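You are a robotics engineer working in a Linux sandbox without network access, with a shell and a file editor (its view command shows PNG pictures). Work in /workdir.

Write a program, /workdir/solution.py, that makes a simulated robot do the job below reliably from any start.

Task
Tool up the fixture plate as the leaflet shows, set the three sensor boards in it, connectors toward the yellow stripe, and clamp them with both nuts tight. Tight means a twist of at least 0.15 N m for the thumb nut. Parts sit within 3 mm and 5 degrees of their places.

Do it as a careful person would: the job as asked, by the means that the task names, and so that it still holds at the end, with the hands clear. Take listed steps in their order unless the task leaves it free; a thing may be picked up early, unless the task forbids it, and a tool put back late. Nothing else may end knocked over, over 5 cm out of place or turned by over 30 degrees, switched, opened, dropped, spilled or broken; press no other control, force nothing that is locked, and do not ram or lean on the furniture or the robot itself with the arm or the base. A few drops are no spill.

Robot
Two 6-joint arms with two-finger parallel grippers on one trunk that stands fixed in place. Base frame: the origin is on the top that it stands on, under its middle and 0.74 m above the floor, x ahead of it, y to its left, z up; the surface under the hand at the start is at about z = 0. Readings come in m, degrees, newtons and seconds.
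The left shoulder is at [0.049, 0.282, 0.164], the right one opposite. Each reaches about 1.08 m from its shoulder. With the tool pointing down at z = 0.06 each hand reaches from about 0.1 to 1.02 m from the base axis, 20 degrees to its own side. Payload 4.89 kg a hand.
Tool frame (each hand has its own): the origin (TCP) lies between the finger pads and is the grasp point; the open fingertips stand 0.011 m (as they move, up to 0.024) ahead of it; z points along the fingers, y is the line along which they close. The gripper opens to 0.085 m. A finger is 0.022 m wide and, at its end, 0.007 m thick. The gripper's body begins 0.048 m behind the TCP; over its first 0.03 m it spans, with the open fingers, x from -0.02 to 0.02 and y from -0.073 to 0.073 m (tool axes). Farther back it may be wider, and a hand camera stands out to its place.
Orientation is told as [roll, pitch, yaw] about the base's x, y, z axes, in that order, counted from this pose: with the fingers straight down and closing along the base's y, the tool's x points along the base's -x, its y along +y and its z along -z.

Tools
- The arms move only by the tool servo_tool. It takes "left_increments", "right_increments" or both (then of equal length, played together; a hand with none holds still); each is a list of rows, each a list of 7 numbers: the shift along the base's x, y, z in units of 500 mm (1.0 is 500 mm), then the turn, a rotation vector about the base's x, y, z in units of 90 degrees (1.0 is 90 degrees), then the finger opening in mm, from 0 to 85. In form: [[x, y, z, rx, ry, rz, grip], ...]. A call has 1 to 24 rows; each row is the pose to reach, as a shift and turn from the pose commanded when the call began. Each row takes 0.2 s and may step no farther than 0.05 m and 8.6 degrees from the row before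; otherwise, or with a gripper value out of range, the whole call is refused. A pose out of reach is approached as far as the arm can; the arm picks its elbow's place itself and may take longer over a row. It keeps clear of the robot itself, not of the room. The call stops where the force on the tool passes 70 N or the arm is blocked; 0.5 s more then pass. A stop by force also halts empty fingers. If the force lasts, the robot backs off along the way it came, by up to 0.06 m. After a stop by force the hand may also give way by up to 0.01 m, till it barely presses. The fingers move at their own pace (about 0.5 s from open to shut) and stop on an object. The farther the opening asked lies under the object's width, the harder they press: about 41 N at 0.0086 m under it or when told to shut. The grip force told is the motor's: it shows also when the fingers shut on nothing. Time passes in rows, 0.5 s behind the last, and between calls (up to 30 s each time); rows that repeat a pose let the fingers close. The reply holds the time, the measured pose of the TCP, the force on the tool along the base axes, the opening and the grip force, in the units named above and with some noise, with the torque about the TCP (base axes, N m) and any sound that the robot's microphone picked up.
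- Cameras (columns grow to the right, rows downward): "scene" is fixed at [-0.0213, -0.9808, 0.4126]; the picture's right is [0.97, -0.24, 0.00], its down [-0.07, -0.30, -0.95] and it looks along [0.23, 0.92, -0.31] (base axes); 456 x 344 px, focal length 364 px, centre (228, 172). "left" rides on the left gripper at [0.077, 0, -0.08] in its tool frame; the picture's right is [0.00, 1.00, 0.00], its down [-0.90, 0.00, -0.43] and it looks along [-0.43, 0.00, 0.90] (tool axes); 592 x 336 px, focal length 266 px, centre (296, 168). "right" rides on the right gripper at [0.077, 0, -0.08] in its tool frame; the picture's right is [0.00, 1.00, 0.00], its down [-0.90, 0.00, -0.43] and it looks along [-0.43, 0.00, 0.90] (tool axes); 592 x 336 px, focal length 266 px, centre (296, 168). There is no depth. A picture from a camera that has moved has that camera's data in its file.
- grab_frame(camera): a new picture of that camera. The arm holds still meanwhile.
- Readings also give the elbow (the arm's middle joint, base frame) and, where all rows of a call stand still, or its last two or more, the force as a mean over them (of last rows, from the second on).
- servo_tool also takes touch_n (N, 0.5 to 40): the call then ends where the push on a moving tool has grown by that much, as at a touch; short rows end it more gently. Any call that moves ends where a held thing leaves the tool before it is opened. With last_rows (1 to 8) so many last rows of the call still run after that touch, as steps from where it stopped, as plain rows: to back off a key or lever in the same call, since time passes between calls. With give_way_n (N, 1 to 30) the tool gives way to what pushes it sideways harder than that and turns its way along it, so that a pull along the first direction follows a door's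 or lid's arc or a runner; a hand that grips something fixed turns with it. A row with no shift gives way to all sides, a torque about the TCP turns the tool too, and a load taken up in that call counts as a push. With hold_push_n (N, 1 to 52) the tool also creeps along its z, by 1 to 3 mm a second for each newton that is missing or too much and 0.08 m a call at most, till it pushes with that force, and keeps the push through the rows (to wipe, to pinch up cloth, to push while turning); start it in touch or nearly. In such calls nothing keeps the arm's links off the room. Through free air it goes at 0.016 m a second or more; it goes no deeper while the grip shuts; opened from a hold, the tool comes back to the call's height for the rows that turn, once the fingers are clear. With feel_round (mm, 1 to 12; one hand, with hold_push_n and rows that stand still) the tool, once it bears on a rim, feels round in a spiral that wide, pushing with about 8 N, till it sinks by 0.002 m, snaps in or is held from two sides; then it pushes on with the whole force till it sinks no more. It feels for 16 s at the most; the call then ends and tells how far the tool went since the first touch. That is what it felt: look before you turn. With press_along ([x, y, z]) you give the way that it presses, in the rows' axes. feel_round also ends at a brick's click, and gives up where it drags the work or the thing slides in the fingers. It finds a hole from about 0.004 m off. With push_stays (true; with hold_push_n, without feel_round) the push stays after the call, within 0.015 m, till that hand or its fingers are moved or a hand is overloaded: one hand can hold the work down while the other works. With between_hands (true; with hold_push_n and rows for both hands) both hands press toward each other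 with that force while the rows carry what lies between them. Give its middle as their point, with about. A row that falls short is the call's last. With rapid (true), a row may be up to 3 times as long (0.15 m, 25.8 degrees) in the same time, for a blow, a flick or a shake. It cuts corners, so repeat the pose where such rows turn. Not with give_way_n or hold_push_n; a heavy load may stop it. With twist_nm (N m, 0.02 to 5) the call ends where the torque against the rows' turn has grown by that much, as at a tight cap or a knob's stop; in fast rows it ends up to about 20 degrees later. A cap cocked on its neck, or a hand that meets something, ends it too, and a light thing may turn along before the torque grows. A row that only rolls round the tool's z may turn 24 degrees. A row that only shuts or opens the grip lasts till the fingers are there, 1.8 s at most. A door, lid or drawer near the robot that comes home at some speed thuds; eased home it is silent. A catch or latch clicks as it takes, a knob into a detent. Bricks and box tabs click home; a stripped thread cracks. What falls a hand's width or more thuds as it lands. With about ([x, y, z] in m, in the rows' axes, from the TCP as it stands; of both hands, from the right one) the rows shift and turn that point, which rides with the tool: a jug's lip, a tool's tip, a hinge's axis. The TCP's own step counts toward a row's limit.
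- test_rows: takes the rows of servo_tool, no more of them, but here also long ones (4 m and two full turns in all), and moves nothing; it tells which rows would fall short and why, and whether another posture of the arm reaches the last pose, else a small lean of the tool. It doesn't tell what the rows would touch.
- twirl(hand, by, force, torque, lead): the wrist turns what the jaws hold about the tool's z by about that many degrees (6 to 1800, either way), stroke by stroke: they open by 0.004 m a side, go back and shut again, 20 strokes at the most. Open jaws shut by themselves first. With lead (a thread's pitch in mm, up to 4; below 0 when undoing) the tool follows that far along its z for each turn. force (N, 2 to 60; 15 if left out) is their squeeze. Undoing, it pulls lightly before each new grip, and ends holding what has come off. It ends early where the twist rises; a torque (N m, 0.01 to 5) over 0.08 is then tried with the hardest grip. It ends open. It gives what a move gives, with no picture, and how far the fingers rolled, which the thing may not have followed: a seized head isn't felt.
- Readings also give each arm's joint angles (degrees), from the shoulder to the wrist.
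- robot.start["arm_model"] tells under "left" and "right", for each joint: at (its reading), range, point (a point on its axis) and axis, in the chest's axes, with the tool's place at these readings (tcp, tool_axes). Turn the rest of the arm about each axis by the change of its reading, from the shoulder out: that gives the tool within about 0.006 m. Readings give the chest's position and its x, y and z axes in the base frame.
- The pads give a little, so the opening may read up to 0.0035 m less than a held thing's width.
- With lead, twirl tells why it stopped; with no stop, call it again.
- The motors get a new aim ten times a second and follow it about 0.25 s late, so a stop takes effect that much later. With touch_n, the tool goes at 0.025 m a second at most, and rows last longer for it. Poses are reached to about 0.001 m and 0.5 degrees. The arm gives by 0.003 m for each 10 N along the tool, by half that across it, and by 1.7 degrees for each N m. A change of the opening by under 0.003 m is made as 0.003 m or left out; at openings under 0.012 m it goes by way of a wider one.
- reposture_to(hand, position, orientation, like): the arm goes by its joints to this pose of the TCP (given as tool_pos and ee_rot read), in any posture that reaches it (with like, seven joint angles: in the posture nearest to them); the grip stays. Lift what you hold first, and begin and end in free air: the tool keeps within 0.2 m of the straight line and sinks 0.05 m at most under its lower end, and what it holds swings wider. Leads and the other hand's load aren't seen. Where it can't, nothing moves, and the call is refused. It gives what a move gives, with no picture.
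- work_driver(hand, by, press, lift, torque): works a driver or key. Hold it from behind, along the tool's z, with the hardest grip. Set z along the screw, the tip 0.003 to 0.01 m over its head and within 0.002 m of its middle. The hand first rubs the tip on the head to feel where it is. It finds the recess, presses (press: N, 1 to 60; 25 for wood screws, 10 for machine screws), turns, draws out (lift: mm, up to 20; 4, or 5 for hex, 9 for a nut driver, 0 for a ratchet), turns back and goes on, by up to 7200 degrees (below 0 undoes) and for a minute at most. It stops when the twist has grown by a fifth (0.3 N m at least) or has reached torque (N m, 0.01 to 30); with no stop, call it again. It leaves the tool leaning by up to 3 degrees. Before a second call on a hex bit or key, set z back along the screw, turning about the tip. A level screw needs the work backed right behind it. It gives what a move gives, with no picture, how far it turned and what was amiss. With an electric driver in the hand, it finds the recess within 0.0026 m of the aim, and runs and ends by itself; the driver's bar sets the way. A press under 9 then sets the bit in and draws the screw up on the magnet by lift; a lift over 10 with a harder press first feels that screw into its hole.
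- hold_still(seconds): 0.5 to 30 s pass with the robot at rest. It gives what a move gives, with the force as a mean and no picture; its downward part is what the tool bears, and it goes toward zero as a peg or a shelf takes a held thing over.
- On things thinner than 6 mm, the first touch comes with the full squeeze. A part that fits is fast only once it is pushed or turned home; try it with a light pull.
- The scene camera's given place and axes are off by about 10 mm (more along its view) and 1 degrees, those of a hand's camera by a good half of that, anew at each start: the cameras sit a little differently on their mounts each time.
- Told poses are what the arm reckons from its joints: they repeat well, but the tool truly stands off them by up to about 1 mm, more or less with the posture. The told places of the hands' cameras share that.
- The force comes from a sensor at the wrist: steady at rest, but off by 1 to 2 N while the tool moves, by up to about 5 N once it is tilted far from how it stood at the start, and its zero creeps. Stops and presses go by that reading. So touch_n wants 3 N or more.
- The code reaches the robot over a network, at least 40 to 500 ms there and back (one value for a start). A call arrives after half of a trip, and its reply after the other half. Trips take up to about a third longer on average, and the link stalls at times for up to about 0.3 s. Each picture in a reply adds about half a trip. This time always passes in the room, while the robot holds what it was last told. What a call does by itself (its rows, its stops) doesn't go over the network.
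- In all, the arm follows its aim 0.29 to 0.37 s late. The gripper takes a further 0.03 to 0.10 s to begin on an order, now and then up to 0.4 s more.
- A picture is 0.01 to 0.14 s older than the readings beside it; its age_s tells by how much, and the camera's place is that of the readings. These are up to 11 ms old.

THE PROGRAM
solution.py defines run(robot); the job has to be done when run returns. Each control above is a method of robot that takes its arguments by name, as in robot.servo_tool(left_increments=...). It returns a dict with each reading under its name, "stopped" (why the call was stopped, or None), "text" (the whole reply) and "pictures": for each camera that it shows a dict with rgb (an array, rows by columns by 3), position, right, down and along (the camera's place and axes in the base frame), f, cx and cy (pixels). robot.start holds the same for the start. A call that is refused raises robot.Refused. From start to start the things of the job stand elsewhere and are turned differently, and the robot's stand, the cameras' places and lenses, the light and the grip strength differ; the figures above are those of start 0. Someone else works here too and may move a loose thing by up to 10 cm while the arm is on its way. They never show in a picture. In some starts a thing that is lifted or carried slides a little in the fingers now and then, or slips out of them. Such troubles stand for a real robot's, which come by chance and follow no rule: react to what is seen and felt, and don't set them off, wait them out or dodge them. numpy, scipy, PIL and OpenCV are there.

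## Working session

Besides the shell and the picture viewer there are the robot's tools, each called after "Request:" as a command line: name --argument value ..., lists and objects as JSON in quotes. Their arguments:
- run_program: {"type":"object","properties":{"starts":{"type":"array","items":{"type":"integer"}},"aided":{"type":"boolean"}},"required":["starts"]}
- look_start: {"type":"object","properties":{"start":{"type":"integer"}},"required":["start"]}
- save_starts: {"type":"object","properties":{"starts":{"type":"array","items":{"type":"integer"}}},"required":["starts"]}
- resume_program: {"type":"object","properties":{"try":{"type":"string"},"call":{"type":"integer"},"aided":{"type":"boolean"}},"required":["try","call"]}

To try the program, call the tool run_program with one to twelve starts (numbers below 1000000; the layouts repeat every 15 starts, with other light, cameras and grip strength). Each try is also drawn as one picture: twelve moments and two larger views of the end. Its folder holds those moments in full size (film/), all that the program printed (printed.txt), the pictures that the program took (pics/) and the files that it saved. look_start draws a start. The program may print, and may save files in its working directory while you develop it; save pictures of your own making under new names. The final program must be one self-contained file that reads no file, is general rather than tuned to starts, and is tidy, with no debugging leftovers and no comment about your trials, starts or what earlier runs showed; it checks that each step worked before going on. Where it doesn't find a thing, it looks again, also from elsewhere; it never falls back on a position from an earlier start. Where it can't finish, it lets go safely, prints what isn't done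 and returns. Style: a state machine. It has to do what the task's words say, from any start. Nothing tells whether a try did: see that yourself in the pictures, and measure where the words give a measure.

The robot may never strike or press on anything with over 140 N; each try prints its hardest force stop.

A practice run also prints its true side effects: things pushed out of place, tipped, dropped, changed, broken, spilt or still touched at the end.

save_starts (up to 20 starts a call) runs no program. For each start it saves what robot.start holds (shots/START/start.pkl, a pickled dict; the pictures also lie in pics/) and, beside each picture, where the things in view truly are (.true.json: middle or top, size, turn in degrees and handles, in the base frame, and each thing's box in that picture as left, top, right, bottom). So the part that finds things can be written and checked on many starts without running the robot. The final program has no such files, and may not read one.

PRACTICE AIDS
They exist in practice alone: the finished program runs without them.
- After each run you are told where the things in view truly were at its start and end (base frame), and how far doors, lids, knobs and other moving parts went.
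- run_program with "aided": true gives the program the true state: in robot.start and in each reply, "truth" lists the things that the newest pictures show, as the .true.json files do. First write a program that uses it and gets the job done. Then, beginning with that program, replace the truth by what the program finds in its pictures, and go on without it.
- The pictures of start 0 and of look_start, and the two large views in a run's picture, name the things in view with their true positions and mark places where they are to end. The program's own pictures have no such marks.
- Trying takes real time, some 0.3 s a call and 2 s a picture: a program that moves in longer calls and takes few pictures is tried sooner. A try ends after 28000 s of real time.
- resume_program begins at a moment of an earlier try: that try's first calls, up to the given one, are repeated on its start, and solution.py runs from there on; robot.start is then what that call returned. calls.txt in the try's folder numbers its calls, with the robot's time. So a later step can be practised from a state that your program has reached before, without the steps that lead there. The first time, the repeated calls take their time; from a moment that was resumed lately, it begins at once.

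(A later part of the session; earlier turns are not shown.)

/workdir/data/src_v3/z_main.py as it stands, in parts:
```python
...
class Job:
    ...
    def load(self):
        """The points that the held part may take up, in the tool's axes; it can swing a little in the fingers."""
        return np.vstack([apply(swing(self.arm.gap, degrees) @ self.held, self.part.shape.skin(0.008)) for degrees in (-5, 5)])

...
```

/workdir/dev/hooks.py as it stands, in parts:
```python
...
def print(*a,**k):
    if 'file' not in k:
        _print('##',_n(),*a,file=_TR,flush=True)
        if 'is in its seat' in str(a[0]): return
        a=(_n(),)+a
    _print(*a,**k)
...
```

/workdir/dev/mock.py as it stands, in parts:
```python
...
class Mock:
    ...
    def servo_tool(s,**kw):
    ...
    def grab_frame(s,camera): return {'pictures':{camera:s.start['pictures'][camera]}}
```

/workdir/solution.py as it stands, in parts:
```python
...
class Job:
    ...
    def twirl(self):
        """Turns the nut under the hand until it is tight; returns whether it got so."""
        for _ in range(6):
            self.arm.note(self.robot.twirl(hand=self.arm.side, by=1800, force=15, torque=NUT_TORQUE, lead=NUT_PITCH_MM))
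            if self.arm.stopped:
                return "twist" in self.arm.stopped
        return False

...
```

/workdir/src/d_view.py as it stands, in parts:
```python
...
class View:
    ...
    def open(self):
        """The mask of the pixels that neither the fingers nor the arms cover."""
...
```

```bash
cd /workdir; python3 - <<'E'
import pickle,glob,numpy as np
for d in sorted(glob.glob('runs/03[3,7]_*')):
    log=pickle.load(open(d+'/log.pkl','rb'))
    f=[r['right_grasp_force'] for n,kw,r in log if 'right_grasp_force' in r]
    g=[r['left_grasp_force'] for n,kw,r in log if 'left_grasp_force' in r]
    print(d,max(f),max(g))
log=pickle.load(open('runs/037_start5/log.pkl','rb'))
for i in (994,1066,1075,1077): print(log[i][2]['text'])
E
tail -5 runs/037_start5/printed.txt; ls runs/037_start5/film; grep -n "NUT\b\|\"nut\"" src/c_shapes.py src/i_world.py src/j_plan.py
```

```text
runs/033_start40 28.3 28.7
runs/033_start41 35.4 35.3
runs/033_start42 45.4 45.5
runs/033_start43 34.5 34.4
runs/033_start44 32.5 32.3
runs/033_start45 35.7 35.2
runs/037_start4 31.4 31.9
runs/037_start5 22.5 22.6
runs/037_start6 29.5 29.4
runs/037_start7 42.5 42.3
runs/037_start8 45.4 45.5
runs/037_start9 38.5 38.5
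time_s: 3053.3
left_tool_pos: [-0.2797, 0.6796, 0.4196]
left_ee_rot: [-0.1, 0.0, 140.0]
left_ft_force: [0.0, -0.2, 0.2]
left_mean force: [-0.12, -0.18, 0.37]
left_ft_torque: [0.07, 0.01, -0.01]
left_finger_gap: 0.0852
left_grasp_force: 0.1
left_joint angles: [-160.9, -10.5, 0.0, 88.8, 78.2, 89.9, -20.9]
left_elbow: [0.136, 0.4009, 0.5822]
right_tool_pos: [0.3041, -0.2768, 0.1057]
right_ee_rot: [-0.1, -0.4, -25.8]
right_ft_force: [-0.3, -0.6, 0.7]
right_mean force: [-0.18, -0.73, 0.62]
right_ft_torque: [0.1, -0.03, -0.01]
right_finger_gap: 0.0396
right_grasp_force: 0.1
right_joint angles: [2.4, -26.6, 0.0, 146.7, 120.4, 90.3, 28.2]
right_elbow: [-0.1311, -0.421, 0.544]
chest position: [0.0001, -0.0001, 0.164]
chest axes: [[1.0, 0.0, 0.0], [0.0, 1.0, 0.0], [0.0, 0.0, 1.0]]
fingers rolled: 394.0
strokes: 6
stopped: the twist at the wrist rose to the torque asked for
time_s: 3471.1
left_tool_pos: [-0.2797, 0.6796, 0.4196]
left_ee_rot: [-0.1, 0.0, 140.0]
left_ft_force: [-0.2, -0.3, 0.4]
left_mean force: [-0.21, -0.22, 0.22]
left_ft_torque: [0.09, 0.0, -0.02]
left_finger_gap: 0.0852
left_grasp_force: 0.0
left_joint angles: [-160.9, -10.5, 0.0, 88.8, 78.2, 89.9, -20.9]
left_elbow: [0.136, 0.401, 0.582]
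right_tool_pos: [0.3043, -0.2768, 0.1052]
right_ee_rot: [0.0, -0.2, 94.5]
right_ft_force: [-0.1, -0.5, 0.8]
right_mean force: [-0.23, -0.36, 1.03]
right_ft_torque: [0.07, -0.01, 0.0]
right_finger_gap: 0.0396
right_grasp_force: 0.0
right_joint angles: [1.9, -26.5, 0.0, 146.7, 120.2, 89.8, -92.6]
right_elbow: [-0.13, -0.4191, 0.544]
chest position: [0.0001, -0.0001, 0.164]
chest axes: [[1.0, 0.0, 0.0], [0.0, 1.0, 0.0], [0.0, 0.0, 1.0]]
fingers rolled: 491.0
strokes: 8
time_s: 3789.6
left_tool_pos: [-0.2797, 0.6796, 0.4196]
left_ee_rot: [-0.1, 0.0, 140.0]
left_ft_force: [-0.1, -0.7, 0.2]
left_mean force: [-0.16, -0.54, 0.19]
left_ft_torque: [0.14, 0.02, -0.01]
left_finger_gap: 0.0852
left_grasp_force: 0.1
left_joint angles: [-160.9, -10.5, 0.0, 88.8, 78.2, 89.9, -20.9]
left_elbow: [0.136, 0.401, 0.582]
right_tool_pos: [0.3039, -0.0036, 0.1045]
right_ee_rot: [-0.2, -0.4, -106.7]
right_ft_force: [0.3, -0.7, 0.9]
right_mean force: [0.43, -0.86, 0.86]
right_ft_torque: [0.12, 0.03, -0.01]
right_finger_gap: 0.0384
right_grasp_force: 0.0
right_joint angles: [43.5, 7.4, 0.0, 120.1, 127.0, 90.1, 150.2]
right_elbow: [0.0951, -0.3769, 0.5861]
chest position: [0.0001, -0.0001, 0.164]
chest axes: [[1.0, 0.0, 0.0], [0.0, 1.0, 0.0], [0.0, 0.0, 1.0]]
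fingers rolled: 900.0
strokes: 6
time_s: 3941.2
left_tool_pos: [-0.2797, 0.6796, 0.4196]
left_ee_rot: [-0.1, 0.0, 140.0]
left_ft_force: [-0.1, -0.6, -0.1]
left_mean force: [0.06, -0.51, 0.22]
left_ft_torque: [0.13, 0.0, -0.01]
left_finger_gap: 0.0852
left_grasp_force: 0.1
left_joint angles: [-160.9, -10.5, 0.0, 88.8, 78.2, 89.9, -20.9]
left_elbow: [0.136, 0.401, 0.582]
right_tool_pos: [0.3041, -0.0036, 0.0964]
right_ee_rot: [-0.2, 0.7, 8.9]
right_ft_force: [0.7, -0.5, 0.3]
right_mean force: [0.43, -0.89, 0.46]
right_ft_torque: [0.09, 0.11, -0.01]
right_finger_gap: 0.0379
right_grasp_force: 0.0
right_joint angles: [43.4, 8.2, 0.0, 120.5, 128.0, 89.8, 34.5]
right_elbow: [0.099, -0.3731, 0.585]
chest position: [0.0001, -0.0001, 0.164]
chest axes: [[1.0, 0.0, 0.0], [0.0, 1.0, 0.0], [0.0, 0.0, 1.0]]
fingers rolled: 783.0
strokes: 9
1115 The job is done.
00_0s.png
01_85s.png
02_186s.png
03_377s.png
04_793s.png
05_1104s.png
06_1365s.png
07_1866s.png
08_2603s.png
09_3286s.png
10_3853s.png
11_4522s.png
src/c_shapes.py:294:          "sleeve": sleeve_shape(), "bar": bar_shape(OFF_GREY), "nut": nut_shape()}
src/i_world.py:22:            + [Seat("nut", flat(0, y, 0.031), 0.007) for y in STUDS])
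src/i_world.py:52:           "nut": (UPRIGHT, INVERTED, ON_BACK, LEANING)}
src/i_world.py:90:    "nut": [((0, 0, 0.009), (0,), 0.0252, 0)]}
src/i_world.py:103:    "nut": [((0, 0, 0.014), "y", 0.0252, 0), ((0, 0, 0.010), "z", 0.020, 20)]}
src/i_world.py:233:            if (np.hypot(*off[:2]) < 0.003 and -0.004 < off[2] < 0.003 + seat.entry * (kind == "nut")
src/j_plan.py:115:            if goal.seat is not None and goal.seat.kind == "nut":
```

View /workdir/runs/037_start5/film.png

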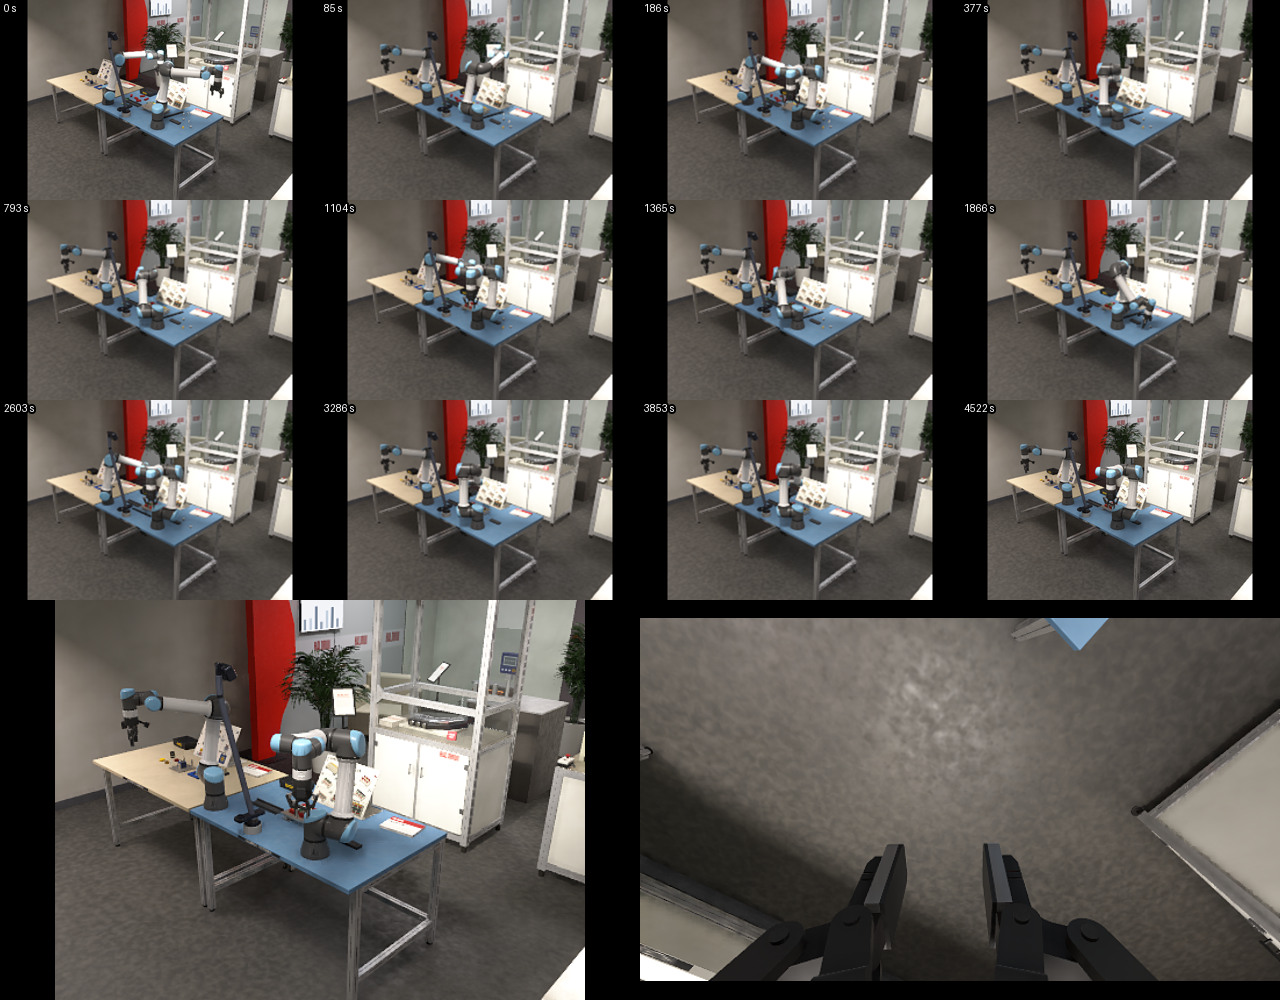

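```bash
cd /workdir
cat > dev/exp_tight.py <<'E'
def run(robot):
    np.set_printoptions(precision=3,suppress=True)
    robot.start.setdefault('pictures',{})
    r=robot.start
    def tq(r): return np.array(r['right_ft_torque'])
    def show(tag,r): print(tag,r['right_tool_pos'],r['right_ee_rot'],'gap',r['right_finger_gap'],r['right_grasp_force'],'F',r['right_ft_force'],'T',r['right_ft_torque'],r.get('stopped'),{k:v for k,v in r.items() if k in('fingers rolled','strokes') or 'sound' in k})
    def roll(deg,g,n=1,hold=0,**o):
        rows=[[0,0,0,0,0,-deg*(k+1)/n/90,g] for k in range(n)]
        return robot.servo_tool(right_increments=rows+[rows[-1]]*hold,**o)
    show('start',r)
    show('shut',roll(0,0))
    for k in range(12): show('roll5',roll(5,0))
    show('open',roll(0,36))
    show('back',roll(-60,36,8))
    show('shut',roll(0,0))
    show('slow',roll(60,0,20,twist_nm=0.2))
    show('still',roll(0,0,1,2))
    show('slow',roll(30,0,10,twist_nm=0.1))
    show('open',roll(0,36))
    for f,t in ((15,0.2),(40,0.2),(40,0.25),(40,0.3)):
        show('twirl %s %s'%(f,t),robot.twirl(hand='right',by=360,force=f,torque=t))
E
cat src/a_head.py dev/exp_tight.py > solution.py; python3 -m py_compile solution.py; python3 - <<'E'
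import pickle
log=pickle.load(open('/workdir/runs/037_start5/log.pkl','rb'))
for i in (1063,1064,1065): print(i,log[i][0],log[i][2].get('right_tool_pos'),log[i][2].get('right_joint angles'),log[i][2].get('right_finger_gap'))
E
```

```text
1063 grab_frame None None None
1064 servo_tool [0.3043, -0.2773, 0.1559] [2.0, -31.1, 0.0, 140.4, 109.0, 90.0, 16.9] 0.0352
1065 servo_tool [0.3049, -0.2776, 0.1066] [2.0, -26.5, 0.0, 146.4, 119.7, 90.0, 16.8] 0.0352
```

Request:
resume_program --try "037_start5" --call 1065

```text
start 5: the program ran to its end; ended at 3525 s after 24 calls; force stops 0; side effects: none; picture: runs/038_start5/film.png
truly, at the start (base frame, m): support pin middle [0.495, -0.463, 0.012], turned -11.0 degrees; stop block middle [0.456, 0.164, 0.011], turned 1.0 degrees; support pin middle [0.449, -0.442, 0.012], turned 38.0 degrees; stop block middle [0.447, -0.055, 0.011], turned -103.0 degrees; stop block middle [0.353, 0.194, 0.011], turned 158.0 degrees; sensor board middle [0.435, 0.062, 0.006], turned 48.0 degrees; support pin middle [0.351, -0.595, 0.012], turned 141.0 degrees; stop block middle [0.489, 0.275, 0.011], turned -29.0 degrees; stop block middle [0.383, 0.271, 0.011], turned 83.0 degrees; hold-down bar middle [0.349, -0.361, 0.008], turned -12.0 degrees; thumb nut middle [0.353, -0.518, 0.01], turned 142.0 degrees; leaflet middle [0.625, -0.129, 0.133], turned -91.0 degrees; black antistatic tote middle [0.61, 0.29, 0.028], turned -90.0 degrees
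truly, at the end (base frame, m): stop block middle [0.352, -0.222, 0.053], turned 90.0 degrees; stop block middle [0.352, -0.14, 0.053], turned 90.0 degrees; sensor board middle [0.305, -0.14, 0.062], turned -90.0 degrees; stop block middle [0.258, -0.14, 0.053], turned -90.0 degrees; sensor board middle [0.306, -0.059, 0.062], turned -90.0 degrees; stop block middle [0.258, -0.222, 0.053], turned -90.0 degrees; sensor board middle [0.304, -0.222, 0.062], turned -90.0 degrees; hold-down bar middle [0.305, -0.14, 0.066], turned 90.0 degrees; spacer sleeve middle [0.305, -0.277, 0.052], turned -22.0 degrees; thumb nut middle [0.305, -0.277, 0.083], turned 15.0 degrees; pin holder middle [0.255, -0.485, 0.008], turned -90.0 degrees; leaflet middle [0.625, -0.129, 0.133], turned -91.0 degrees; price list book middle [0.61, -0.56, 0.008], turned -84.0 degrees
0.1, -45.0] gap 0.026 21.7 F [0.1, -1.0, 1.1] T [0.1, 0.04, 0.09] None {}
roll5 [0.3046, -0.2773, 0.1064] [-0.1, 0.1, -50.0] gap 0.0256 22.0 F [-0.4, -1.6, 1.2] T [0.23, -0.03, 0.04] None {}
roll5 [0.3046, -0.2773, 0.1064] [-0.1, 0.1, -54.7] gap 0.0252 22.2 F [-0.4, -1.0, 1.1] T [0.11, -0.04, 0.09] None {}
roll5 [0.3045, -0.2773, 0.1064] [-0.1, 0.1, -59.5] gap 0.0256 21.7 F [-1.2, -1.5, 1.5] T [0.2, -0.12, 0.22] None {}
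roll5 [0.3045, -0.2773, 0.1064] [-0.1, 0.1, -64.7] gap 0.0256 22.0 F [-0.7, -0.8, 1.4] T [0.11, -0.05, 0.2] None {}
roll5 [0.3044, -0.2772, 0.1063] [-0.1, 0.1, -69.8] gap 0.026 21.5 F [-0.1, -1.1, 2.0] T [0.16, 0.02, 0.15] None {}
roll5 [0.3046, -0.2777, 0.1063] [-0.2, 0.1, -74.6] gap 0.026 22.0 F [-1.0, -1.4, 0.9] T [0.1, -0.02, 0.08] None {}
open [0.3046, -0.2777, 0.1063] [-0.2, 0.1, -75.2] gap 0.036 0.0 F [-0.6, -0.7, 0.7] T [0.12, -0.07, 0.0] None {}
back [0.3046, -0.2776, 0.1062] [-0.1, 0.2, -15.0] gap 0.036 0.1 F [0.2, -0.8, 1.4] T [0.14, 0.02, 0.0] None {}
shut [0.3047, -0.2772, 0.1064] [0.0, 0.2, -15.1] gap 0.026 21.9 F [0.5, 1.8, 2.8] T [0.23, 0.05, -0.04] None {}
slow [0.3046, -0.2772, 0.1064] [0.0, 0.2, -28.4] gap 0.0252 21.6 F [0.5, -1.2, 1.0] T [0.17, 0.08, -0.08] stopped in row 6 (right hand): the torque grew by the amount asked; the commanded pose is now the measured one {}
still [0.3046, -0.2772, 0.1064] [-0.1, 0.2, -28.2] gap 0.0252 22.4 F [1.5, -1.0, 0.9] T [0.09, 0.09, 0.04] None {}
slow [0.3046, -0.2772, 0.1064] [-0.1, 0.2, -28.8] gap 0.0252 21.5 F [-0.4, -0.6, 1.6] T [0.11, 0.0, -0.08] stopped in row 2 (right hand): the torque grew by the amount asked; the commanded pose is now the measured one {}
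open [0.3046, -0.2772, 0.1063] [-0.1, 0.2, -28.7] gap 0.0364 0.0 F [-0.1, -0.5, 1.6] T [0.09, -0.01, -0.01] None {}
twirl 15 0.2 [0.3046, -0.2771, 0.1064] [-0.1, 0.2, -29.7] gap 0.0384 0.1 F [0.2, -1.0, 1.0] T [0.16, 0.03, 0.0] the twist at the wrist rose to the torque asked for {'fingers rolled': 0.0, 'strokes': 2}
twirl 40 0.2 [0.3045, -0.2771, 0.1064] [-0.1, 0.1, -30.7] gap 0.0389 0.1 F [0.3, -1.0, 0.8] T [0.16, 0.05, 0.0] the twist at the wrist rose to the torque asked for {'fingers rolled': 0.0, 'strokes': 2}
twirl 40 0.25 [0.3047, -0.2774, 0.106] [0.0, 0.2, -30.0] gap 0.0384 0.0 F [-0.1, -1.1, 1.0] T [0.15, -0.02, -0.02] None {'fingers rolled': 360.0, 'strokes': 4}
twirl 40 0.3 [0.304, -0.2768, 0.1057] [-0.1, 0.6, -29.5] gap 0.0384 0.1 F [-0.3, -0.4, 1.2] T [0.08, -0.06, 0.0] None {'fingers rolled': 360.0, 'strokes': 4}
```

```bash
cd /workdir; cut -c1-200 runs/038_start5/printed.txt; sed -n '/def nut_shape/,/^def /p' src/c_shapes.py
```

```text
start [0.3047, -0.2774, 0.1067] [-0.1, 0.2, -14.8] gap 0.0352 0.0 F [-0.2, -0.6, 1.5] T [0.09, -0.02, 0.0] None {}
shut [0.3047, -0.2772, 0.1069] [0.0, 0.2, -14.9] gap 0.026 21.8 F [-0.6, 0.6, 1.8] T [0.1, -0.09, 0.02] None {}
roll5 [0.3048, -0.2772, 0.1066] [0.0, 0.2, -20.2] gap 0.0256 21.7 F [-0.5, -0.7, 4.0] T [0.1, -0.08, -0.02] None {}
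roll5 [0.3047, -0.2772, 0.1066] [0.0, 0.2, -24.6] gap 0.0252 21.5 F [-0.5, -0.6, 1.1] T [0.1, -0.06, 0.15] None {}
roll5 [0.3047, -0.2773, 0.1066] [-0.1, 0.2, -29.5] gap 0.0256 21.9 F [0.1, -0.7, 1.5] T [0.01, 0.06, 0.26] None {}
roll5 [0.3047, -0.2773, 0.1065] [-0.1, 0.2, -34.7] gap 0.0256 21.8 F [0.1, -0.6, 0.7] T [0.03, 0.04, 0.18] None {}
roll5 [0.3047, -0.2773, 0.1065] [-0.1, 0.2, -39.9] gap 0.026 21.7 F [-0.7, -0.4, 0.7] T [0.03, -0.08, 0.13] None {}
roll5 [0.3046, -0.2773, 0.1065] [-0.1, 0.1, -45.0] gap 0.026 21.7 F [0.1, -1.0, 1.1] T [0.1, 0.04, 0.09] None {}
roll5 [0.3046, -0.2773, 0.1064] [-0.1, 0.1, -50.0] gap 0.0256 22.0 F [-0.4, -1.6, 1.2] T [0.23, -0.03, 0.04] None {}
roll5 [0.3046, -0.2773, 0.1064] [-0.1, 0.1, -54.7] gap 0.0252 22.2 F [-0.4, -1.0, 1.1] T [0.11, -0.04, 0.09] None {}
roll5 [0.3045, -0.2773, 0.1064] [-0.1, 0.1, -59.5] gap 0.0256 21.7 F [-1.2, -1.5, 1.5] T [0.2, -0.12, 0.22] None {}
roll5 [0.3045, -0.2773, 0.1064] [-0.1, 0.1, -64.7] gap 0.0256 22.0 F [-0.7, -0.8, 1.4] T [0.11, -0.05, 0.2] None {}
roll5 [0.3044, -0.2772, 0.1063] [-0.1, 0.1, -69.8] gap 0.026 21.5 F [-0.1, -1.1, 2.0] T [0.16, 0.02, 0.15] None {}
roll5 [0.3046, -0.2777, 0.1063] [-0.2, 0.1, -74.6] gap 0.026 22.0 F [-1.0, -1.4, 0.9] T [0.1, -0.02, 0.08] None {}
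open [0.3046, -0.2777, 0.1063] [-0.2, 0.1, -75.2] gap 0.036 0.0 F [-0.6, -0.7, 0.7] T [0.12, -0.07, 0.0] None {}
back [0.3046, -0.2776, 0.1062] [-0.1, 0.2, -15.0] gap 0.036 0.1 F [0.2, -0.8, 1.4] T [0.14, 0.02, 0.0] None {}
shut [0.3047, -0.2772, 0.1064] [0.0, 0.2, -15.1] gap 0.026 21.9 F [0.5, 1.8, 2.8] T [0.23, 0.05, -0.04] None {}
slow [0.3046, -0.2772, 0.1064] [0.0, 0.2, -28.4] gap 0.0252 21.6 F [0.5, -1.2, 1.0] T [0.17, 0.08, -0.08] stopped in row 6 (right hand): the torque grew by the amount asked; the commanded pose is now 
still [0.3046, -0.2772, 0.1064] [-0.1, 0.2, -28.2] gap 0.0252 22.4 F [1.5, -1.0, 0.9] T [0.09, 0.09, 0.04] None {}
slow [0.3046, -0.2772, 0.1064] [-0.1, 0.2, -28.8] gap 0.0252 21.5 F [-0.4, -0.6, 1.6] T [0.11, 0.0, -0.08] stopped in row 2 (right hand): the torque grew by the amount asked; the commanded pose is now
open [0.3046, -0.2772, 0.1063] [-0.1, 0.2, -28.7] gap 0.0364 0.0 F [-0.1, -0.5, 1.6] T [0.09, -0.01, -0.01] None {}
twirl 15 0.2 [0.3046, -0.2771, 0.1064] [-0.1, 0.2, -29.7] gap 0.0384 0.1 F [0.2, -1.0, 1.0] T [0.16, 0.03, 0.0] the twist at the wrist rose to the torque asked for {'fingers rolled': 0.0, 'strokes': 2
twirl 40 0.2 [0.3045, -0.2771, 0.1064] [-0.1, 0.1, -30.7] gap 0.0389 0.1 F [0.3, -1.0, 0.8] T [0.16, 0.05, 0.0] the twist at the wrist rose to the torque asked for {'fingers rolled': 0.0, 'strokes': 2
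twirl 40 0.25 [0.3047, -0.2774, 0.106] [0.0, 0.2, -30.0] gap 0.0384 0.0 F [-0.1, -1.1, 1.0] T [0.15, -0.02, -0.02] None {'fingers rolled': 360.0, 'strokes': 4}
twirl 40 0.3 [0.304, -0.2768, 0.1057] [-0.1, 0.6, -29.5] gap 0.0384 0.1 F [-0.3, -0.4, 1.2] T [0.08, -0.06, 0.0] None {'fingers rolled': 360.0, 'strokes': 4}
def nut_shape():
    shape = Shape()
    shape.cylinder(0, 0, 0.0073, 0.0, 0.0093)
    shape.cylinder(0, 0, 0.0126, 0.0093, 0.020, ANY)
    shape.hole(0, 0, 0.0033, 0.0, 0.020, weight=2.0)
    return shape


def bar_shape(cue):
```

```bash
cd /workdir; python3 - <<'E'
import pickle,glob
for d in sorted(glob.glob('runs/037_*')):
    log=pickle.load(open(d+'/log.pkl','rb'))
    first=min(i for i,x in enumerate(log) if x[0]=='twirl')
    print(d,max(r.get('right_grasp_force',0) for n,kw,r in log))
    last=None
    for i in range(first-3,len(log)):
        n,kw,r=log[i]
        t=r.get('truth')
        if n=='twirl': print('   ',i,'twirl',r['fingers rolled'],(r['stopped'] or '')[:9],r[kw['hand']+'_tool_pos'][1])
        if t and n=='grab_frame':
            if i==first-3 or last is None and d.endswith('4'): pass
            ts=t if isinstance(t,list) else sum(t.values(),[])
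            s=[(x.get('middle'),x.get('turn', x.get('turned'))) for x in ts if 'nut' in str(x.get('name',x.get('what',''))) and x['middle'][2]>0.08 and x['middle'][2]<0.086]
            if s and s!=last: print('  ',i,s); last=s
E
python3 - <<'E'
import pickle
log=pickle.load(open('/workdir/runs/037_start5/log.pkl','rb'))
print(str(log[1063][2]['truth'])[:600])
E
```

```text
runs/037_start4 31.4
    741 twirl 970.0  -0.277
    742 twirl 900.0  -0.2773
    743 twirl 199.0 the twist -0.2773
[{'name': 'stop block', 'centre': [0.352, -0.222, 0.053], 'size': [0.06, 0.026, 0.021], 'yaw': 90.0, 'tilt': 0, 'foot_top_z': [0.042, 0.063]}, {'name': 'stop block', 'centre': [0.352, -0.14, 0.053], 'size': [0.06, 0.026, 0.021], 'yaw': 90.0, 'tilt': 0, 'foot_top_z': [0.042, 0.063]}, {'name': 'sensor board', 'centre': [0.305, -0.14, 0.062], 'size': [0.05, 0.08, 0.012], 'yaw': -90.0, 'tilt': 0, 'foot_top_z': [0.056, 0.069]}, {'name': 'stop block', 'centre': [0.258, -0.14, 0.053], 'size': [0.06, 0.026, 0.021], 'yaw': -90.0, 'tilt': 0, 'foot_top_z': [0.042, 0.063]}, {'name': 'stop block', 'centre'Traceback (most recent call last):
  File "<stdin>", line 14, in <module>
KeyError: 'middle'
```

```bash
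cd /workdir; python3 - <<'E'
import pickle,glob
for d in sorted(glob.glob('runs/037_*')):
    log=pickle.load(open(d+'/log.pkl','rb'))
    first=min(i for i,x in enumerate(log) if x[0]=='twirl')
    print(d,max(r.get('right_grasp_force',0) for n,kw,r in log))
    last=None
    for i in range(first-3,len(log)):
        n,kw,r=log[i]
        t=r.get('truth')
        if n=='twirl': print('   ',i,'twirl',r['fingers rolled'],(r['stopped'] or '')[:9],r[kw['hand']+'_tool_pos'][1])
        if t:
            s=[(x['centre'][1:],x['yaw']) for x in t if 'nut' in x['name'] and 0.08<x['centre'][2]<0.086]
            if s and s!=last: print('  ',i,n,s); last=s
E
```

```text
runs/037_start4 31.4
    741 twirl 970.0  -0.277
    742 twirl 900.0  -0.2773
   742 twirl [([-0.277, 0.084], -17.0)]
    743 twirl 199.0 the twist -0.2773
   743 twirl [([-0.277, 0.083], 132.0)]
    769 twirl 960.0  -0.003
    770 twirl 900.0  -0.0025
   770 twirl [([-0.277, 0.083], 132.0), ([-0.003, 0.084], 25.0)]
    771 twirl 199.0 the twist -0.003
   771 twirl [([-0.277, 0.083], 132.0), ([-0.003, 0.083], 162.0)]
   775 grab_frame [([-0.277, 0.083], 132.0)]
    778 twirl 19.0 the twist -0.2767
    783 twirl 7.0 the twist -0.003
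runs/037_start5 22.5
    992 twirl 920.0  -0.2768
    993 twirl 900.0  -0.2776
   993 twirl [([-0.277, 0.084], -92.0)]
    994 twirl 394.0 the twist -0.2768
   994 twirl [([-0.277, 0.083], 21.0)]
    1057 twirl 910.0  -0.0036
    1058 twirl 900.0  -0.0041
   1058 twirl [([-0.003, 0.084], 119.0)]
    1059 twirl 419.0 the twist -0.0034
   1059 twirl [([-0.003, 0.083], -144.0)]
   1063 grab_frame [([-0.003, 0.083], -144.0), ([-0.277, 0.083], 21.0)]
    1066 twirl 491.0  -0.2768
   1066 twirl [([-0.003, 0.083], -143.0), ([-0.277, 0.083], 16.0)]
    1067 twirl 782.0  -0.2763
   1067 twirl [([-0.003, 0.083], -143.0), ([-0.277, 0.083], 14.0)]
    1068 twirl 667.0  -0.2769
   1068 twirl [([-0.003, 0.083], -143.0), ([-0.277, 0.083], 12.0)]
    1069 twirl 212.0 the twist -0.2772
   1069 twirl [([-0.003, 0.083], -143.0), ([-0.277, 0.083], 11.0)]
    1074 twirl 1040.0  -0.0033
   1074 twirl [([-0.003, 0.083], -148.0), ([-0.277, 0.083], 11.0)]
    1075 twirl 900.0  -0.0036
   1075 twirl [([-0.003, 0.083], -150.0), ([-0.277, 0.083], 11.0)]
    1076 twirl 663.0  -0.0034
   1076 twirl [([-0.003, 0.083], -153.0), ([-0.277, 0.083], 11.0)]
    1077 twirl 783.0  -0.0036
   1077 twirl [([-0.003, 0.083], -157.0), ([-0.277, 0.083], 11.0)]
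    1078 twirl 840.0  -0.0023
   1078 twirl [([-0.003, 0.083], 166.0), ([-0.277, 0.083], 12.0)]
    1079 twirl 664.0  -0.0037
   1079 twirl [([-0.003, 0.083], 141.0), ([-0.277, 0.083], 12.0)]
   1083 grab_frame [([-0.003, 0.083], 141.0)]
    1099 twirl 485.0  -0.277
    1100 twirl 770.0  -0.2756
    1101 twirl 676.0  -0.2773
    1102 twirl 152.0 the twist -0.2773
    1107 twirl 803.0  -0.0034
    1108 twirl 333.0 the twist -0.0031
runs/037_start6 29.5
    972 twirl 970.0  -0.2273
    973 twirl 900.0  -0.227
   973 twirl [([-0.227, 0.084], -107.0)]
    974 twirl 203.0 the twist -0.2274
   974 twirl [([-0.227, 0.083], 45.0)]
    1042 twirl 910.0  0.0465
    1043 twirl 900.0  0.0465
   1043 twirl [([-0.227, 0.083], 45.0), ([0.047, 0.084], -31.0)]
    1044 twirl 552.0  0.0468
   1044 twirl [([-0.227, 0.083], 45.0), ([0.047, 0.083], 59.0)]
    1045 twirl 1.0 the twist 0.0468
    1053 twirl 569.0 the twist -0.2272
   1053 twirl [([-0.227, 0.083], 48.0), ([0.047, 0.083], 59.0)]
    1058 twirl 476.0  0.0466
   1058 twirl [([-0.227, 0.083], 48.0), ([0.047, 0.083], 56.0)]
    1059 twirl 647.0  0.0469
   1059 twirl [([-0.227, 0.083], 48.0), ([0.047, 0.083], 53.0)]
    1060 twirl 466.0  0.0471
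   1060 twirl [([-0.227, 0.083], 48.0), ([0.047, 0.083], 51.0)]
    1061 twirl 1.0 the twist 0.0471
runs/037_start7 42.5
    845 twirl 920.0  0.097
    846 twirl 900.0  0.0962
   846 twirl [([0.097, 0.084], 33.0)]
    847 twirl 229.0 the twist 0.0975
   847 twirl [([0.097, 0.083], 142.0)]
    854 twirl 1030.0  -0.1769
    855 twirl 900.0  -0.1766
   855 twirl [([-0.177, 0.084], 5.0), ([0.097, 0.083], 142.0)]
    856 twirl 255.0 the twist -0.1769
   856 twirl [([-0.177, 0.083], 105.0), ([0.097, 0.083], 142.0)]
    861 twirl 0.0 the twist 0.097
   861 twirl [([-0.177, 0.083], 105.0), ([0.097, 0.083], 134.0)]
runs/037_start8 45.4
    967 twirl 920.0  -0.2771
    968 twirl 900.0  -0.2769
   968 twirl [([-0.277, 0.084], 37.0)]
    969 twirl 254.0 the twist -0.277
   969 twirl [([-0.277, 0.083], 137.0)]
    995 twirl 910.0  -0.0035
    996 twirl 900.0  -0.0029
   996 twirl [([-0.277, 0.083], 137.0), ([-0.003, 0.084], -152.0)]
    997 twirl 255.0 the twist -0.0031
   997 twirl [([-0.277, 0.083], 137.0), ([-0.003, 0.083], -57.0)]
    1004 twirl 0.0 the twist -0.277
   1004 twirl [([-0.277, 0.083], 128.0), ([-0.003, 0.083], -57.0)]
    1009 twirl 1.0 the twist -0.0034
   1009 twirl [([-0.277, 0.083], 128.0), ([-0.003, 0.083], -62.0)]
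runs/037_start9 38.5
    662 twirl 910.0  0.0234
    663 twirl 900.0  0.0229
   663 twirl [([0.023, 0.084], 72.0)]
    664 twirl 252.0 the twist 0.0232
   664 twirl [([0.023, 0.083], 160.0)]
    770 twirl 970.0  0.2969
    771 twirl 900.0  0.2968
   771 twirl [([0.297, 0.084], 3.0), ([0.023, 0.083], 160.0)]
    772 twirl 226.0 the twist 0.2968
   772 twirl [([0.297, 0.083], 143.0), ([0.023, 0.083], 160.0)]
    779 twirl 0.0 the twist 0.0227
   779 twirl [([0.297, 0.083], 143.0), ([0.023, 0.083], 158.0)]
    784 twirl 222.0 the twist 0.2972
   784 twirl [([0.297, 0.083], 152.0), ([0.023, 0.083], 158.0)]
```

```bash
cd /workdir; cat > dev/exp_tight.py <<'E'
def run(robot):
    r=robot.start
    S='right'
    def nut(r): return [(x['centre'][2],x['yaw']) for x in r.get('truth',[]) if 'nut' in x['name'] and x['centre'][2]>0.07]
    def show(tag,r): print(tag,r[S+'_tool_pos'][2],r[S+'_ee_rot'][2],'gap',r[S+'_finger_gap'],'F',r[S+'_ft_force'],'T',r[S+'_ft_torque'][2],nut(r),(r.get('stopped') or '')[:40],{k:v for k,v in r.items() if k in('fingers rolled','strokes') or 'sound' in k or 'heard' in k}); return r
    def roll(deg,g,n=1,hold=0,dz=0,**o):
        rows=[[0,0,dz*(k+1)/n/500,0,0,-deg*(k+1)/n/90,g] for k in range(n)]
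        return robot.servo_tool(**{S+'_increments':rows+[rows[-1]]*hold},**o)
    show('start',r)
    robot.grab_frame(camera=S)
    r=show('back',roll(-(r[S+'_joint angles'][6]+20),38,20))
    high=0
    for stroke in range(4):
        show('shut',roll(0,0))
        n=0
        for k in range(12):
            r=show('roll',roll(10,0,2,dz=-0.03)); n+=10
            high=abs(r[S+'_ft_torque'][2])
            if high>0.45: break
        show('open',roll(0,38))
        show('back',roll(-n,38,max(1,n//7)))
        if high>0.45: break
E
cat src/a_head.py dev/exp_tight.py > solution.py; python3 -m py_compile solution.py
```

```text
(no output)
```

Request:
resume_program --try "037_start8" --call 968 --aided true

```text
start 8: the program ran to its end; ended at 2682 s after 38 calls; force stops 0; side effects: none; picture: runs/039_start8/film.png
truly, at the start (base frame, m): support pin middle [0.246, -0.596, 0.012], turned -25.0 degrees; stop block middle [0.374, 0.16, 0.011], turned -147.0 degrees; stop block middle [0.499, -0.059, 0.011], turned -84.0 degrees; sensor board middle [0.369, 0.371, 0.006], turned -130.0 degrees; support pin middle [0.413, -0.145, 0.012], turned -33.0 degrees; stop block middle [0.403, 0.275, 0.011], turned -97.0 degrees; support pin middle [0.285, -0.389, 0.012], turned 168.0 degrees; stop block middle [0.351, 0.244, 0.011], turned 105.0 degrees; stop block middle [0.438, -0.037, 0.011], turned -72.0 degrees; sensor board middle [0.498, 0.069, 0.006], turned 180.0 degrees; hold-down bar middle [0.467, -0.263, 0.008], turned 83.0 degrees; spacer sleeve middle [0.403, -0.502, 0.01], turned -97.0 degrees; thumb nut middle [0.402, -0.354, 0.01], turned 153.0 degrees; thumb nut middle [0.338, -0.396, 0.01], turned -40.0 degrees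; black antistatic tote middle [0.61, 0.29, 0.028], turned -90.0 degrees; leaflet middle [0.634, -0.14, 0.133], turned -90.0 degrees
truly, at the end (base frame, m): stop block middle [0.352, -0.222, 0.053], turned 89.0 degrees; stop block middle [0.352, -0.14, 0.053], turned 90.0 degrees; sensor board middle [0.305, -0.139, 0.062], turned -90.0 degrees; stop block middle [0.258, -0.058, 0.053], turned -90.0 degrees; stop block middle [0.258, -0.222, 0.053], turned -90.0 degrees; sensor board middle [0.305, -0.222, 0.062], turned -90.0 degrees; stop block middle [0.352, -0.058, 0.053], turned 90.0 degrees; stop block middle [0.258, -0.14, 0.053], turned -90.0 degrees; sensor board middle [0.305, -0.058, 0.062], turned -90.0 degrees; hold-down bar middle [0.305, -0.141, 0.066], turned 90.0 degrees; spacer sleeve middle [0.305, -0.277, 0.052], turned 120.0 degrees; thumb nut middle [0.305, -0.277, 0.083], turned 130.0 degrees; thumb nut middle [0.338, -0.396, 0.01], turned -40.0 degrees; pin holder middle [0.255, -0.485, 0.008], turned -90.0 degrees; leaflet middle [0.634, -0.14, 0.133], turned -90.0 degrees; price list book middle [0.61, -0.56, 0.008], turned -84.0 degrees
.0)]  {}
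roll 0.1063 -8.3 gap 0.0252 F [-1.1, -0.3, 0.9] T 0.03 [(0.084, 7.0)]  {}
roll 0.1063 -18.3 gap 0.0252 F [-0.9, 0.1, 1.3] T 0.01 [(0.084, -3.0)]  {}
roll 0.1063 -28.3 gap 0.0252 F [-1.3, -0.4, 1.5] T 0.0 [(0.084, -13.0)]  {}
roll 0.1063 -38.5 gap 0.0252 F [0.5, -0.5, -0.4] T 0.01 [(0.084, -23.0)]  {}
roll 0.1062 -48.4 gap 0.0252 F [-1.2, -0.2, 2.1] T 0.01 [(0.083, -33.0)]  {}
roll 0.1062 -58.1 gap 0.0252 F [0.1, 0.0, 0.3] T 0.03 [(0.083, -43.0)]  {}
roll 0.1062 -68.1 gap 0.0252 F [-0.4, 0.2, 1.9] T 0.01 [(0.083, -52.0)]  {}
roll 0.1061 -78.2 gap 0.0252 F [0.7, 0.6, -0.1] T 0.02 [(0.083, -63.0)]  {}
roll 0.1061 -88.1 gap 0.0252 F [-0.1, -0.3, 1.4] T 0.01 [(0.083, -73.0)]  {}
roll 0.106 -98.3 gap 0.0252 F [-0.9, 0.1, 0.1] T 0.03 [(0.083, -83.0)]  {}
open 0.106 -98.3 gap 0.038 F [-0.2, -0.2, 0.1] T 0.01 [(0.083, -83.0)]  {}
back 0.1061 21.8 gap 0.038 F [-0.3, 0.1, 0.5] T 0.0 [(0.083, -83.0)]  {}
shut 0.1062 21.7 gap 0.0252 F [-0.1, 0.0, 0.4] T -0.01 [(0.083, -83.0)]  {}
roll 0.1062 11.7 gap 0.0252 F [-0.7, 0.5, 0.9] T 0.04 [(0.083, -93.0)]  {}
roll 0.1061 1.7 gap 0.0252 F [-0.1, -0.2, 0.5] T 0.03 [(0.083, -103.0)]  {}
roll 0.1061 -8.1 gap 0.0252 F [0.3, 0.0, 0.1] T 0.0 [(0.083, -113.0)]  {}
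roll 0.1061 -18.2 gap 0.0252 F [0.2, 0.3, 0.3] T 0.01 [(0.083, -123.0)]  {}
roll 0.106 -28.3 gap 0.0252 F [-0.9, 0.1, 1.5] T -0.02 [(0.083, -133.0)]  {}
roll 0.106 -38.2 gap 0.0252 F [0.2, 0.7, 0.3] T 0.01 [(0.083, -143.0)]  {}
roll 0.106 -48.1 gap 0.0252 F [1.6, 0.9, 0.0] T 0.04 [(0.083, -153.0)]  {}
roll 0.1059 -58.2 gap 0.0252 F [-2.3, -0.2, 2.1] T -0.01 [(0.083, -163.0)]  {}
roll 0.1059 -68.2 gap 0.0252 F [1.4, 0.5, 0.1] T 0.03 [(0.083, -173.0)]  {}
roll 0.1059 -78.3 gap 0.0252 F [0.0, 0.3, 0.1] T 0.05 [(0.083, 177.0)]  {}
roll 0.1058 -88.2 gap 0.0252 F [0.0, 0.0, 1.6] T 0.09 [(0.083, 167.0)]  {}
roll 0.1058 -97.9 gap 0.0252 F [1.8, 0.4, -0.3] T 0.1 [(0.083, 158.0)]  {}
open 0.1057 -98.5 gap 0.038 F [-0.6, 0.1, 0.0] T 0.0 [(0.083, 158.0)]  {}
back 0.1065 21.8 gap 0.038 F [-0.2, -0.1, -0.3] T 0.0 [(0.083, 158.0)]  {}
shut 0.1067 21.8 gap 0.0252 F [0.1, 0.1, -0.1] T 0.01 [(0.083, 158.0)]  {}
roll 0.1066 12.0 gap 0.0252 F [-0.4, -0.5, 0.3] T 0.12 [(0.083, 148.0)]  {}
roll 0.1066 2.3 gap 0.0252 F [-0.4, -1.0, 0.7] T 0.24 [(0.083, 138.0)]  {}
roll 0.1066 -7.4 gap 0.0252 F [0.9, -0.5, 0.2] T 0.48 [(0.083, 130.0)]  {}
open 0.1066 -8.2 gap 0.038 F [-0.4, 0.0, -0.1] T 0.01 [(0.083, 130.0)]  {}
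back 0.1065 21.9 gap 0.0384 F [-0.3, -0.2, -0.1] T 0.0 [(0.083, 130.0)]  {}
```

Request:
resume_program --try "037_start5" --call 993 --aided true

```text
start 5: the program ran to its end; ended at 3092 s after 62 calls; force stops 0; side effects: none; picture: runs/040_start5/film.png
truly, at the start (base frame, m): support pin middle [0.495, -0.463, 0.012], turned -11.0 degrees; stop block middle [0.456, 0.164, 0.011], turned 1.0 degrees; support pin middle [0.449, -0.442, 0.012], turned 38.0 degrees; stop block middle [0.447, -0.055, 0.011], turned -103.0 degrees; stop block middle [0.353, 0.194, 0.011], turned 158.0 degrees; sensor board middle [0.435, 0.062, 0.006], turned 48.0 degrees; support pin middle [0.351, -0.595, 0.012], turned 141.0 degrees; stop block middle [0.489, 0.275, 0.011], turned -29.0 degrees; stop block middle [0.383, 0.271, 0.011], turned 83.0 degrees; hold-down bar middle [0.349, -0.361, 0.008], turned -12.0 degrees; thumb nut middle [0.353, -0.518, 0.01], turned 142.0 degrees; leaflet middle [0.625, -0.129, 0.133], turned -91.0 degrees; black antistatic tote middle [0.61, 0.29, 0.028], turned -90.0 degrees
truly, at the end (base frame, m): stop block middle [0.352, -0.222, 0.053], turned 90.0 degrees; stop block middle [0.352, -0.14, 0.053], turned 90.0 degrees; sensor board middle [0.305, -0.14, 0.062], turned -90.0 degrees; stop block middle [0.258, -0.14, 0.053], turned -90.0 degrees; stop block middle [0.258, -0.058, 0.053], turned -90.0 degrees; sensor board middle [0.306, -0.059, 0.062], turned -90.0 degrees; stop block middle [0.258, -0.222, 0.053], turned -90.0 degrees; stop block middle [0.352, -0.058, 0.053], turned 90.0 degrees; sensor board middle [0.304, -0.222, 0.062], turned -90.0 degrees; hold-down bar middle [0.305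, -0.14, 0.066], turned 90.0 degrees; spacer sleeve middle [0.305, -0.277, 0.052], turned -22.0 degrees; thumb nut middle [0.305, -0.277, 0.083], turned 17.0 degrees; pin holder middle [0.255, -0.485, 0.008], turned -90.0 degrees; leaflet middle [0.625, -0.129, 0.133], turned -91.0 degrees; price list book middle [0.61, -0.56, 0.008], turned -84.0 degrees
 [0.6, -1.1, 0.7] T 0.06 [(0.083, 45.0)]  {}
roll 0.1063 -98.0 gap 0.0252 F [0.0, -0.6, 0.4] T 0.1 [(0.083, 36.0)]  {}
open 0.1062 -98.0 gap 0.0384 F [-0.2, -0.6, 0.0] T 0.0 [(0.083, 36.0)]  {}
back 0.1065 21.9 gap 0.0384 F [-0.3, -0.9, 0.4] T 0.0 [(0.083, 36.0)]  {}
shut 0.1066 21.9 gap 0.0252 F [-0.5, -0.7, 1.7] T -0.02 [(0.083, 36.0)]  {}
roll 0.1065 12.2 gap 0.0252 F [-0.1, 0.1, 0.9] T 0.13 [(0.083, 28.0)]  {}
roll 0.1065 2.1 gap 0.0252 F [-0.7, -1.1, 1.1] T 0.17 [(0.083, 20.0)]  {}
roll 0.1064 -7.7 gap 0.026 F [0.1, -0.5, 0.6] T 0.15 [(0.083, 20.0)]  {}
roll 0.1064 -18.1 gap 0.0256 F [0.0, -0.4, 0.3] T 0.06 [(0.083, 20.0)]  {}
roll 0.1064 -27.7 gap 0.0252 F [-1.0, -0.6, 1.5] T 0.17 [(0.083, 20.0)]  {}
roll 0.1063 -37.8 gap 0.026 F [-0.2, -0.8, 0.5] T 0.13 [(0.083, 19.0)]  {}
roll 0.1062 -48.2 gap 0.0256 F [0.1, -0.5, 0.1] T 0.05 [(0.083, 19.0)]  {}
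roll 0.1062 -57.7 gap 0.0252 F [1.3, 0.8, 1.4] T 0.23 [(0.083, 19.0)]  {}
roll 0.1062 -68.0 gap 0.026 F [2.1, 2.0, 0.5] T 0.11 [(0.083, 19.0)]  {}
roll 0.1061 -78.2 gap 0.0256 F [-0.2, 1.1, 1.1] T 0.04 [(0.083, 19.0)]  {}
roll 0.1061 -87.7 gap 0.0252 F [0.3, -0.8, 1.1] T 0.18 [(0.083, 19.0)]  {}
roll 0.1061 -97.8 gap 0.026 F [0.3, -0.5, 1.1] T 0.12 [(0.083, 18.0)]  {}
open 0.1071 -98.3 gap 0.0379 F [0.1, -0.7, 0.9] T 0.0 [(0.083, 18.0)]  {}
back 0.1066 22.0 gap 0.0379 F [0.0, -0.8, 0.2] T 0.0 [(0.083, 18.0)]  {}
shut 0.1064 21.9 gap 0.026 F [0.2, -0.9, 1.3] T -0.01 [(0.083, 18.0)]  {}
roll 0.1064 11.9 gap 0.0256 F [-0.5, -0.4, 1.0] T 0.05 [(0.083, 18.0)]  {}
roll 0.1063 2.1 gap 0.0252 F [-0.5, -0.7, 1.2] T 0.18 [(0.083, 18.0)]  {}
roll 0.1063 -7.9 gap 0.026 F [0.1, -0.6, 0.7] T 0.18 [(0.083, 18.0)]  {}
roll 0.1062 -18.2 gap 0.0256 F [-0.3, -0.8, 0.5] T 0.06 [(0.083, 18.0)]  {}
roll 0.1062 -27.9 gap 0.0252 F [0.2, -0.7, 0.7] T 0.15 [(0.083, 18.0)]  {}
roll 0.1061 -37.8 gap 0.026 F [-0.1, -0.6, 0.6] T 0.16 [(0.083, 18.0)]  {}
roll 0.1061 -48.0 gap 0.026 F [-0.4, -0.7, 1.2] T 0.08 [(0.083, 18.0)]  {}
roll 0.1061 -57.9 gap 0.0252 F [2.1, 2.1, 0.1] T 0.16 [(0.083, 18.0)]  {}
roll 0.1061 -68.0 gap 0.026 F [1.8, 1.4, 0.8] T 0.14 [(0.083, 17.0)]  {}
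roll 0.106 -78.0 gap 0.026 F [0.7, -0.2, 0.8] T 0.07 [(0.083, 17.0)]  {}
roll 0.1061 -87.9 gap 0.0252 F [-0.5, -1.0, 0.4] T 0.16 [(0.083, 17.0)]  {}
roll 0.1061 -98.0 gap 0.026 F [-0.6, -0.7, 0.9] T 0.18 [(0.083, 17.0)]  {}
open 0.106 -98.0 gap 0.0379 F [-0.3, -0.3, 0.8] T 0.0 [(0.083, 17.0)]  {}
back 0.1064 21.9 gap 0.0379 F [-0.2, -0.4, 0.8] T 0.0 [(0.083, 17.0)]  {}
```

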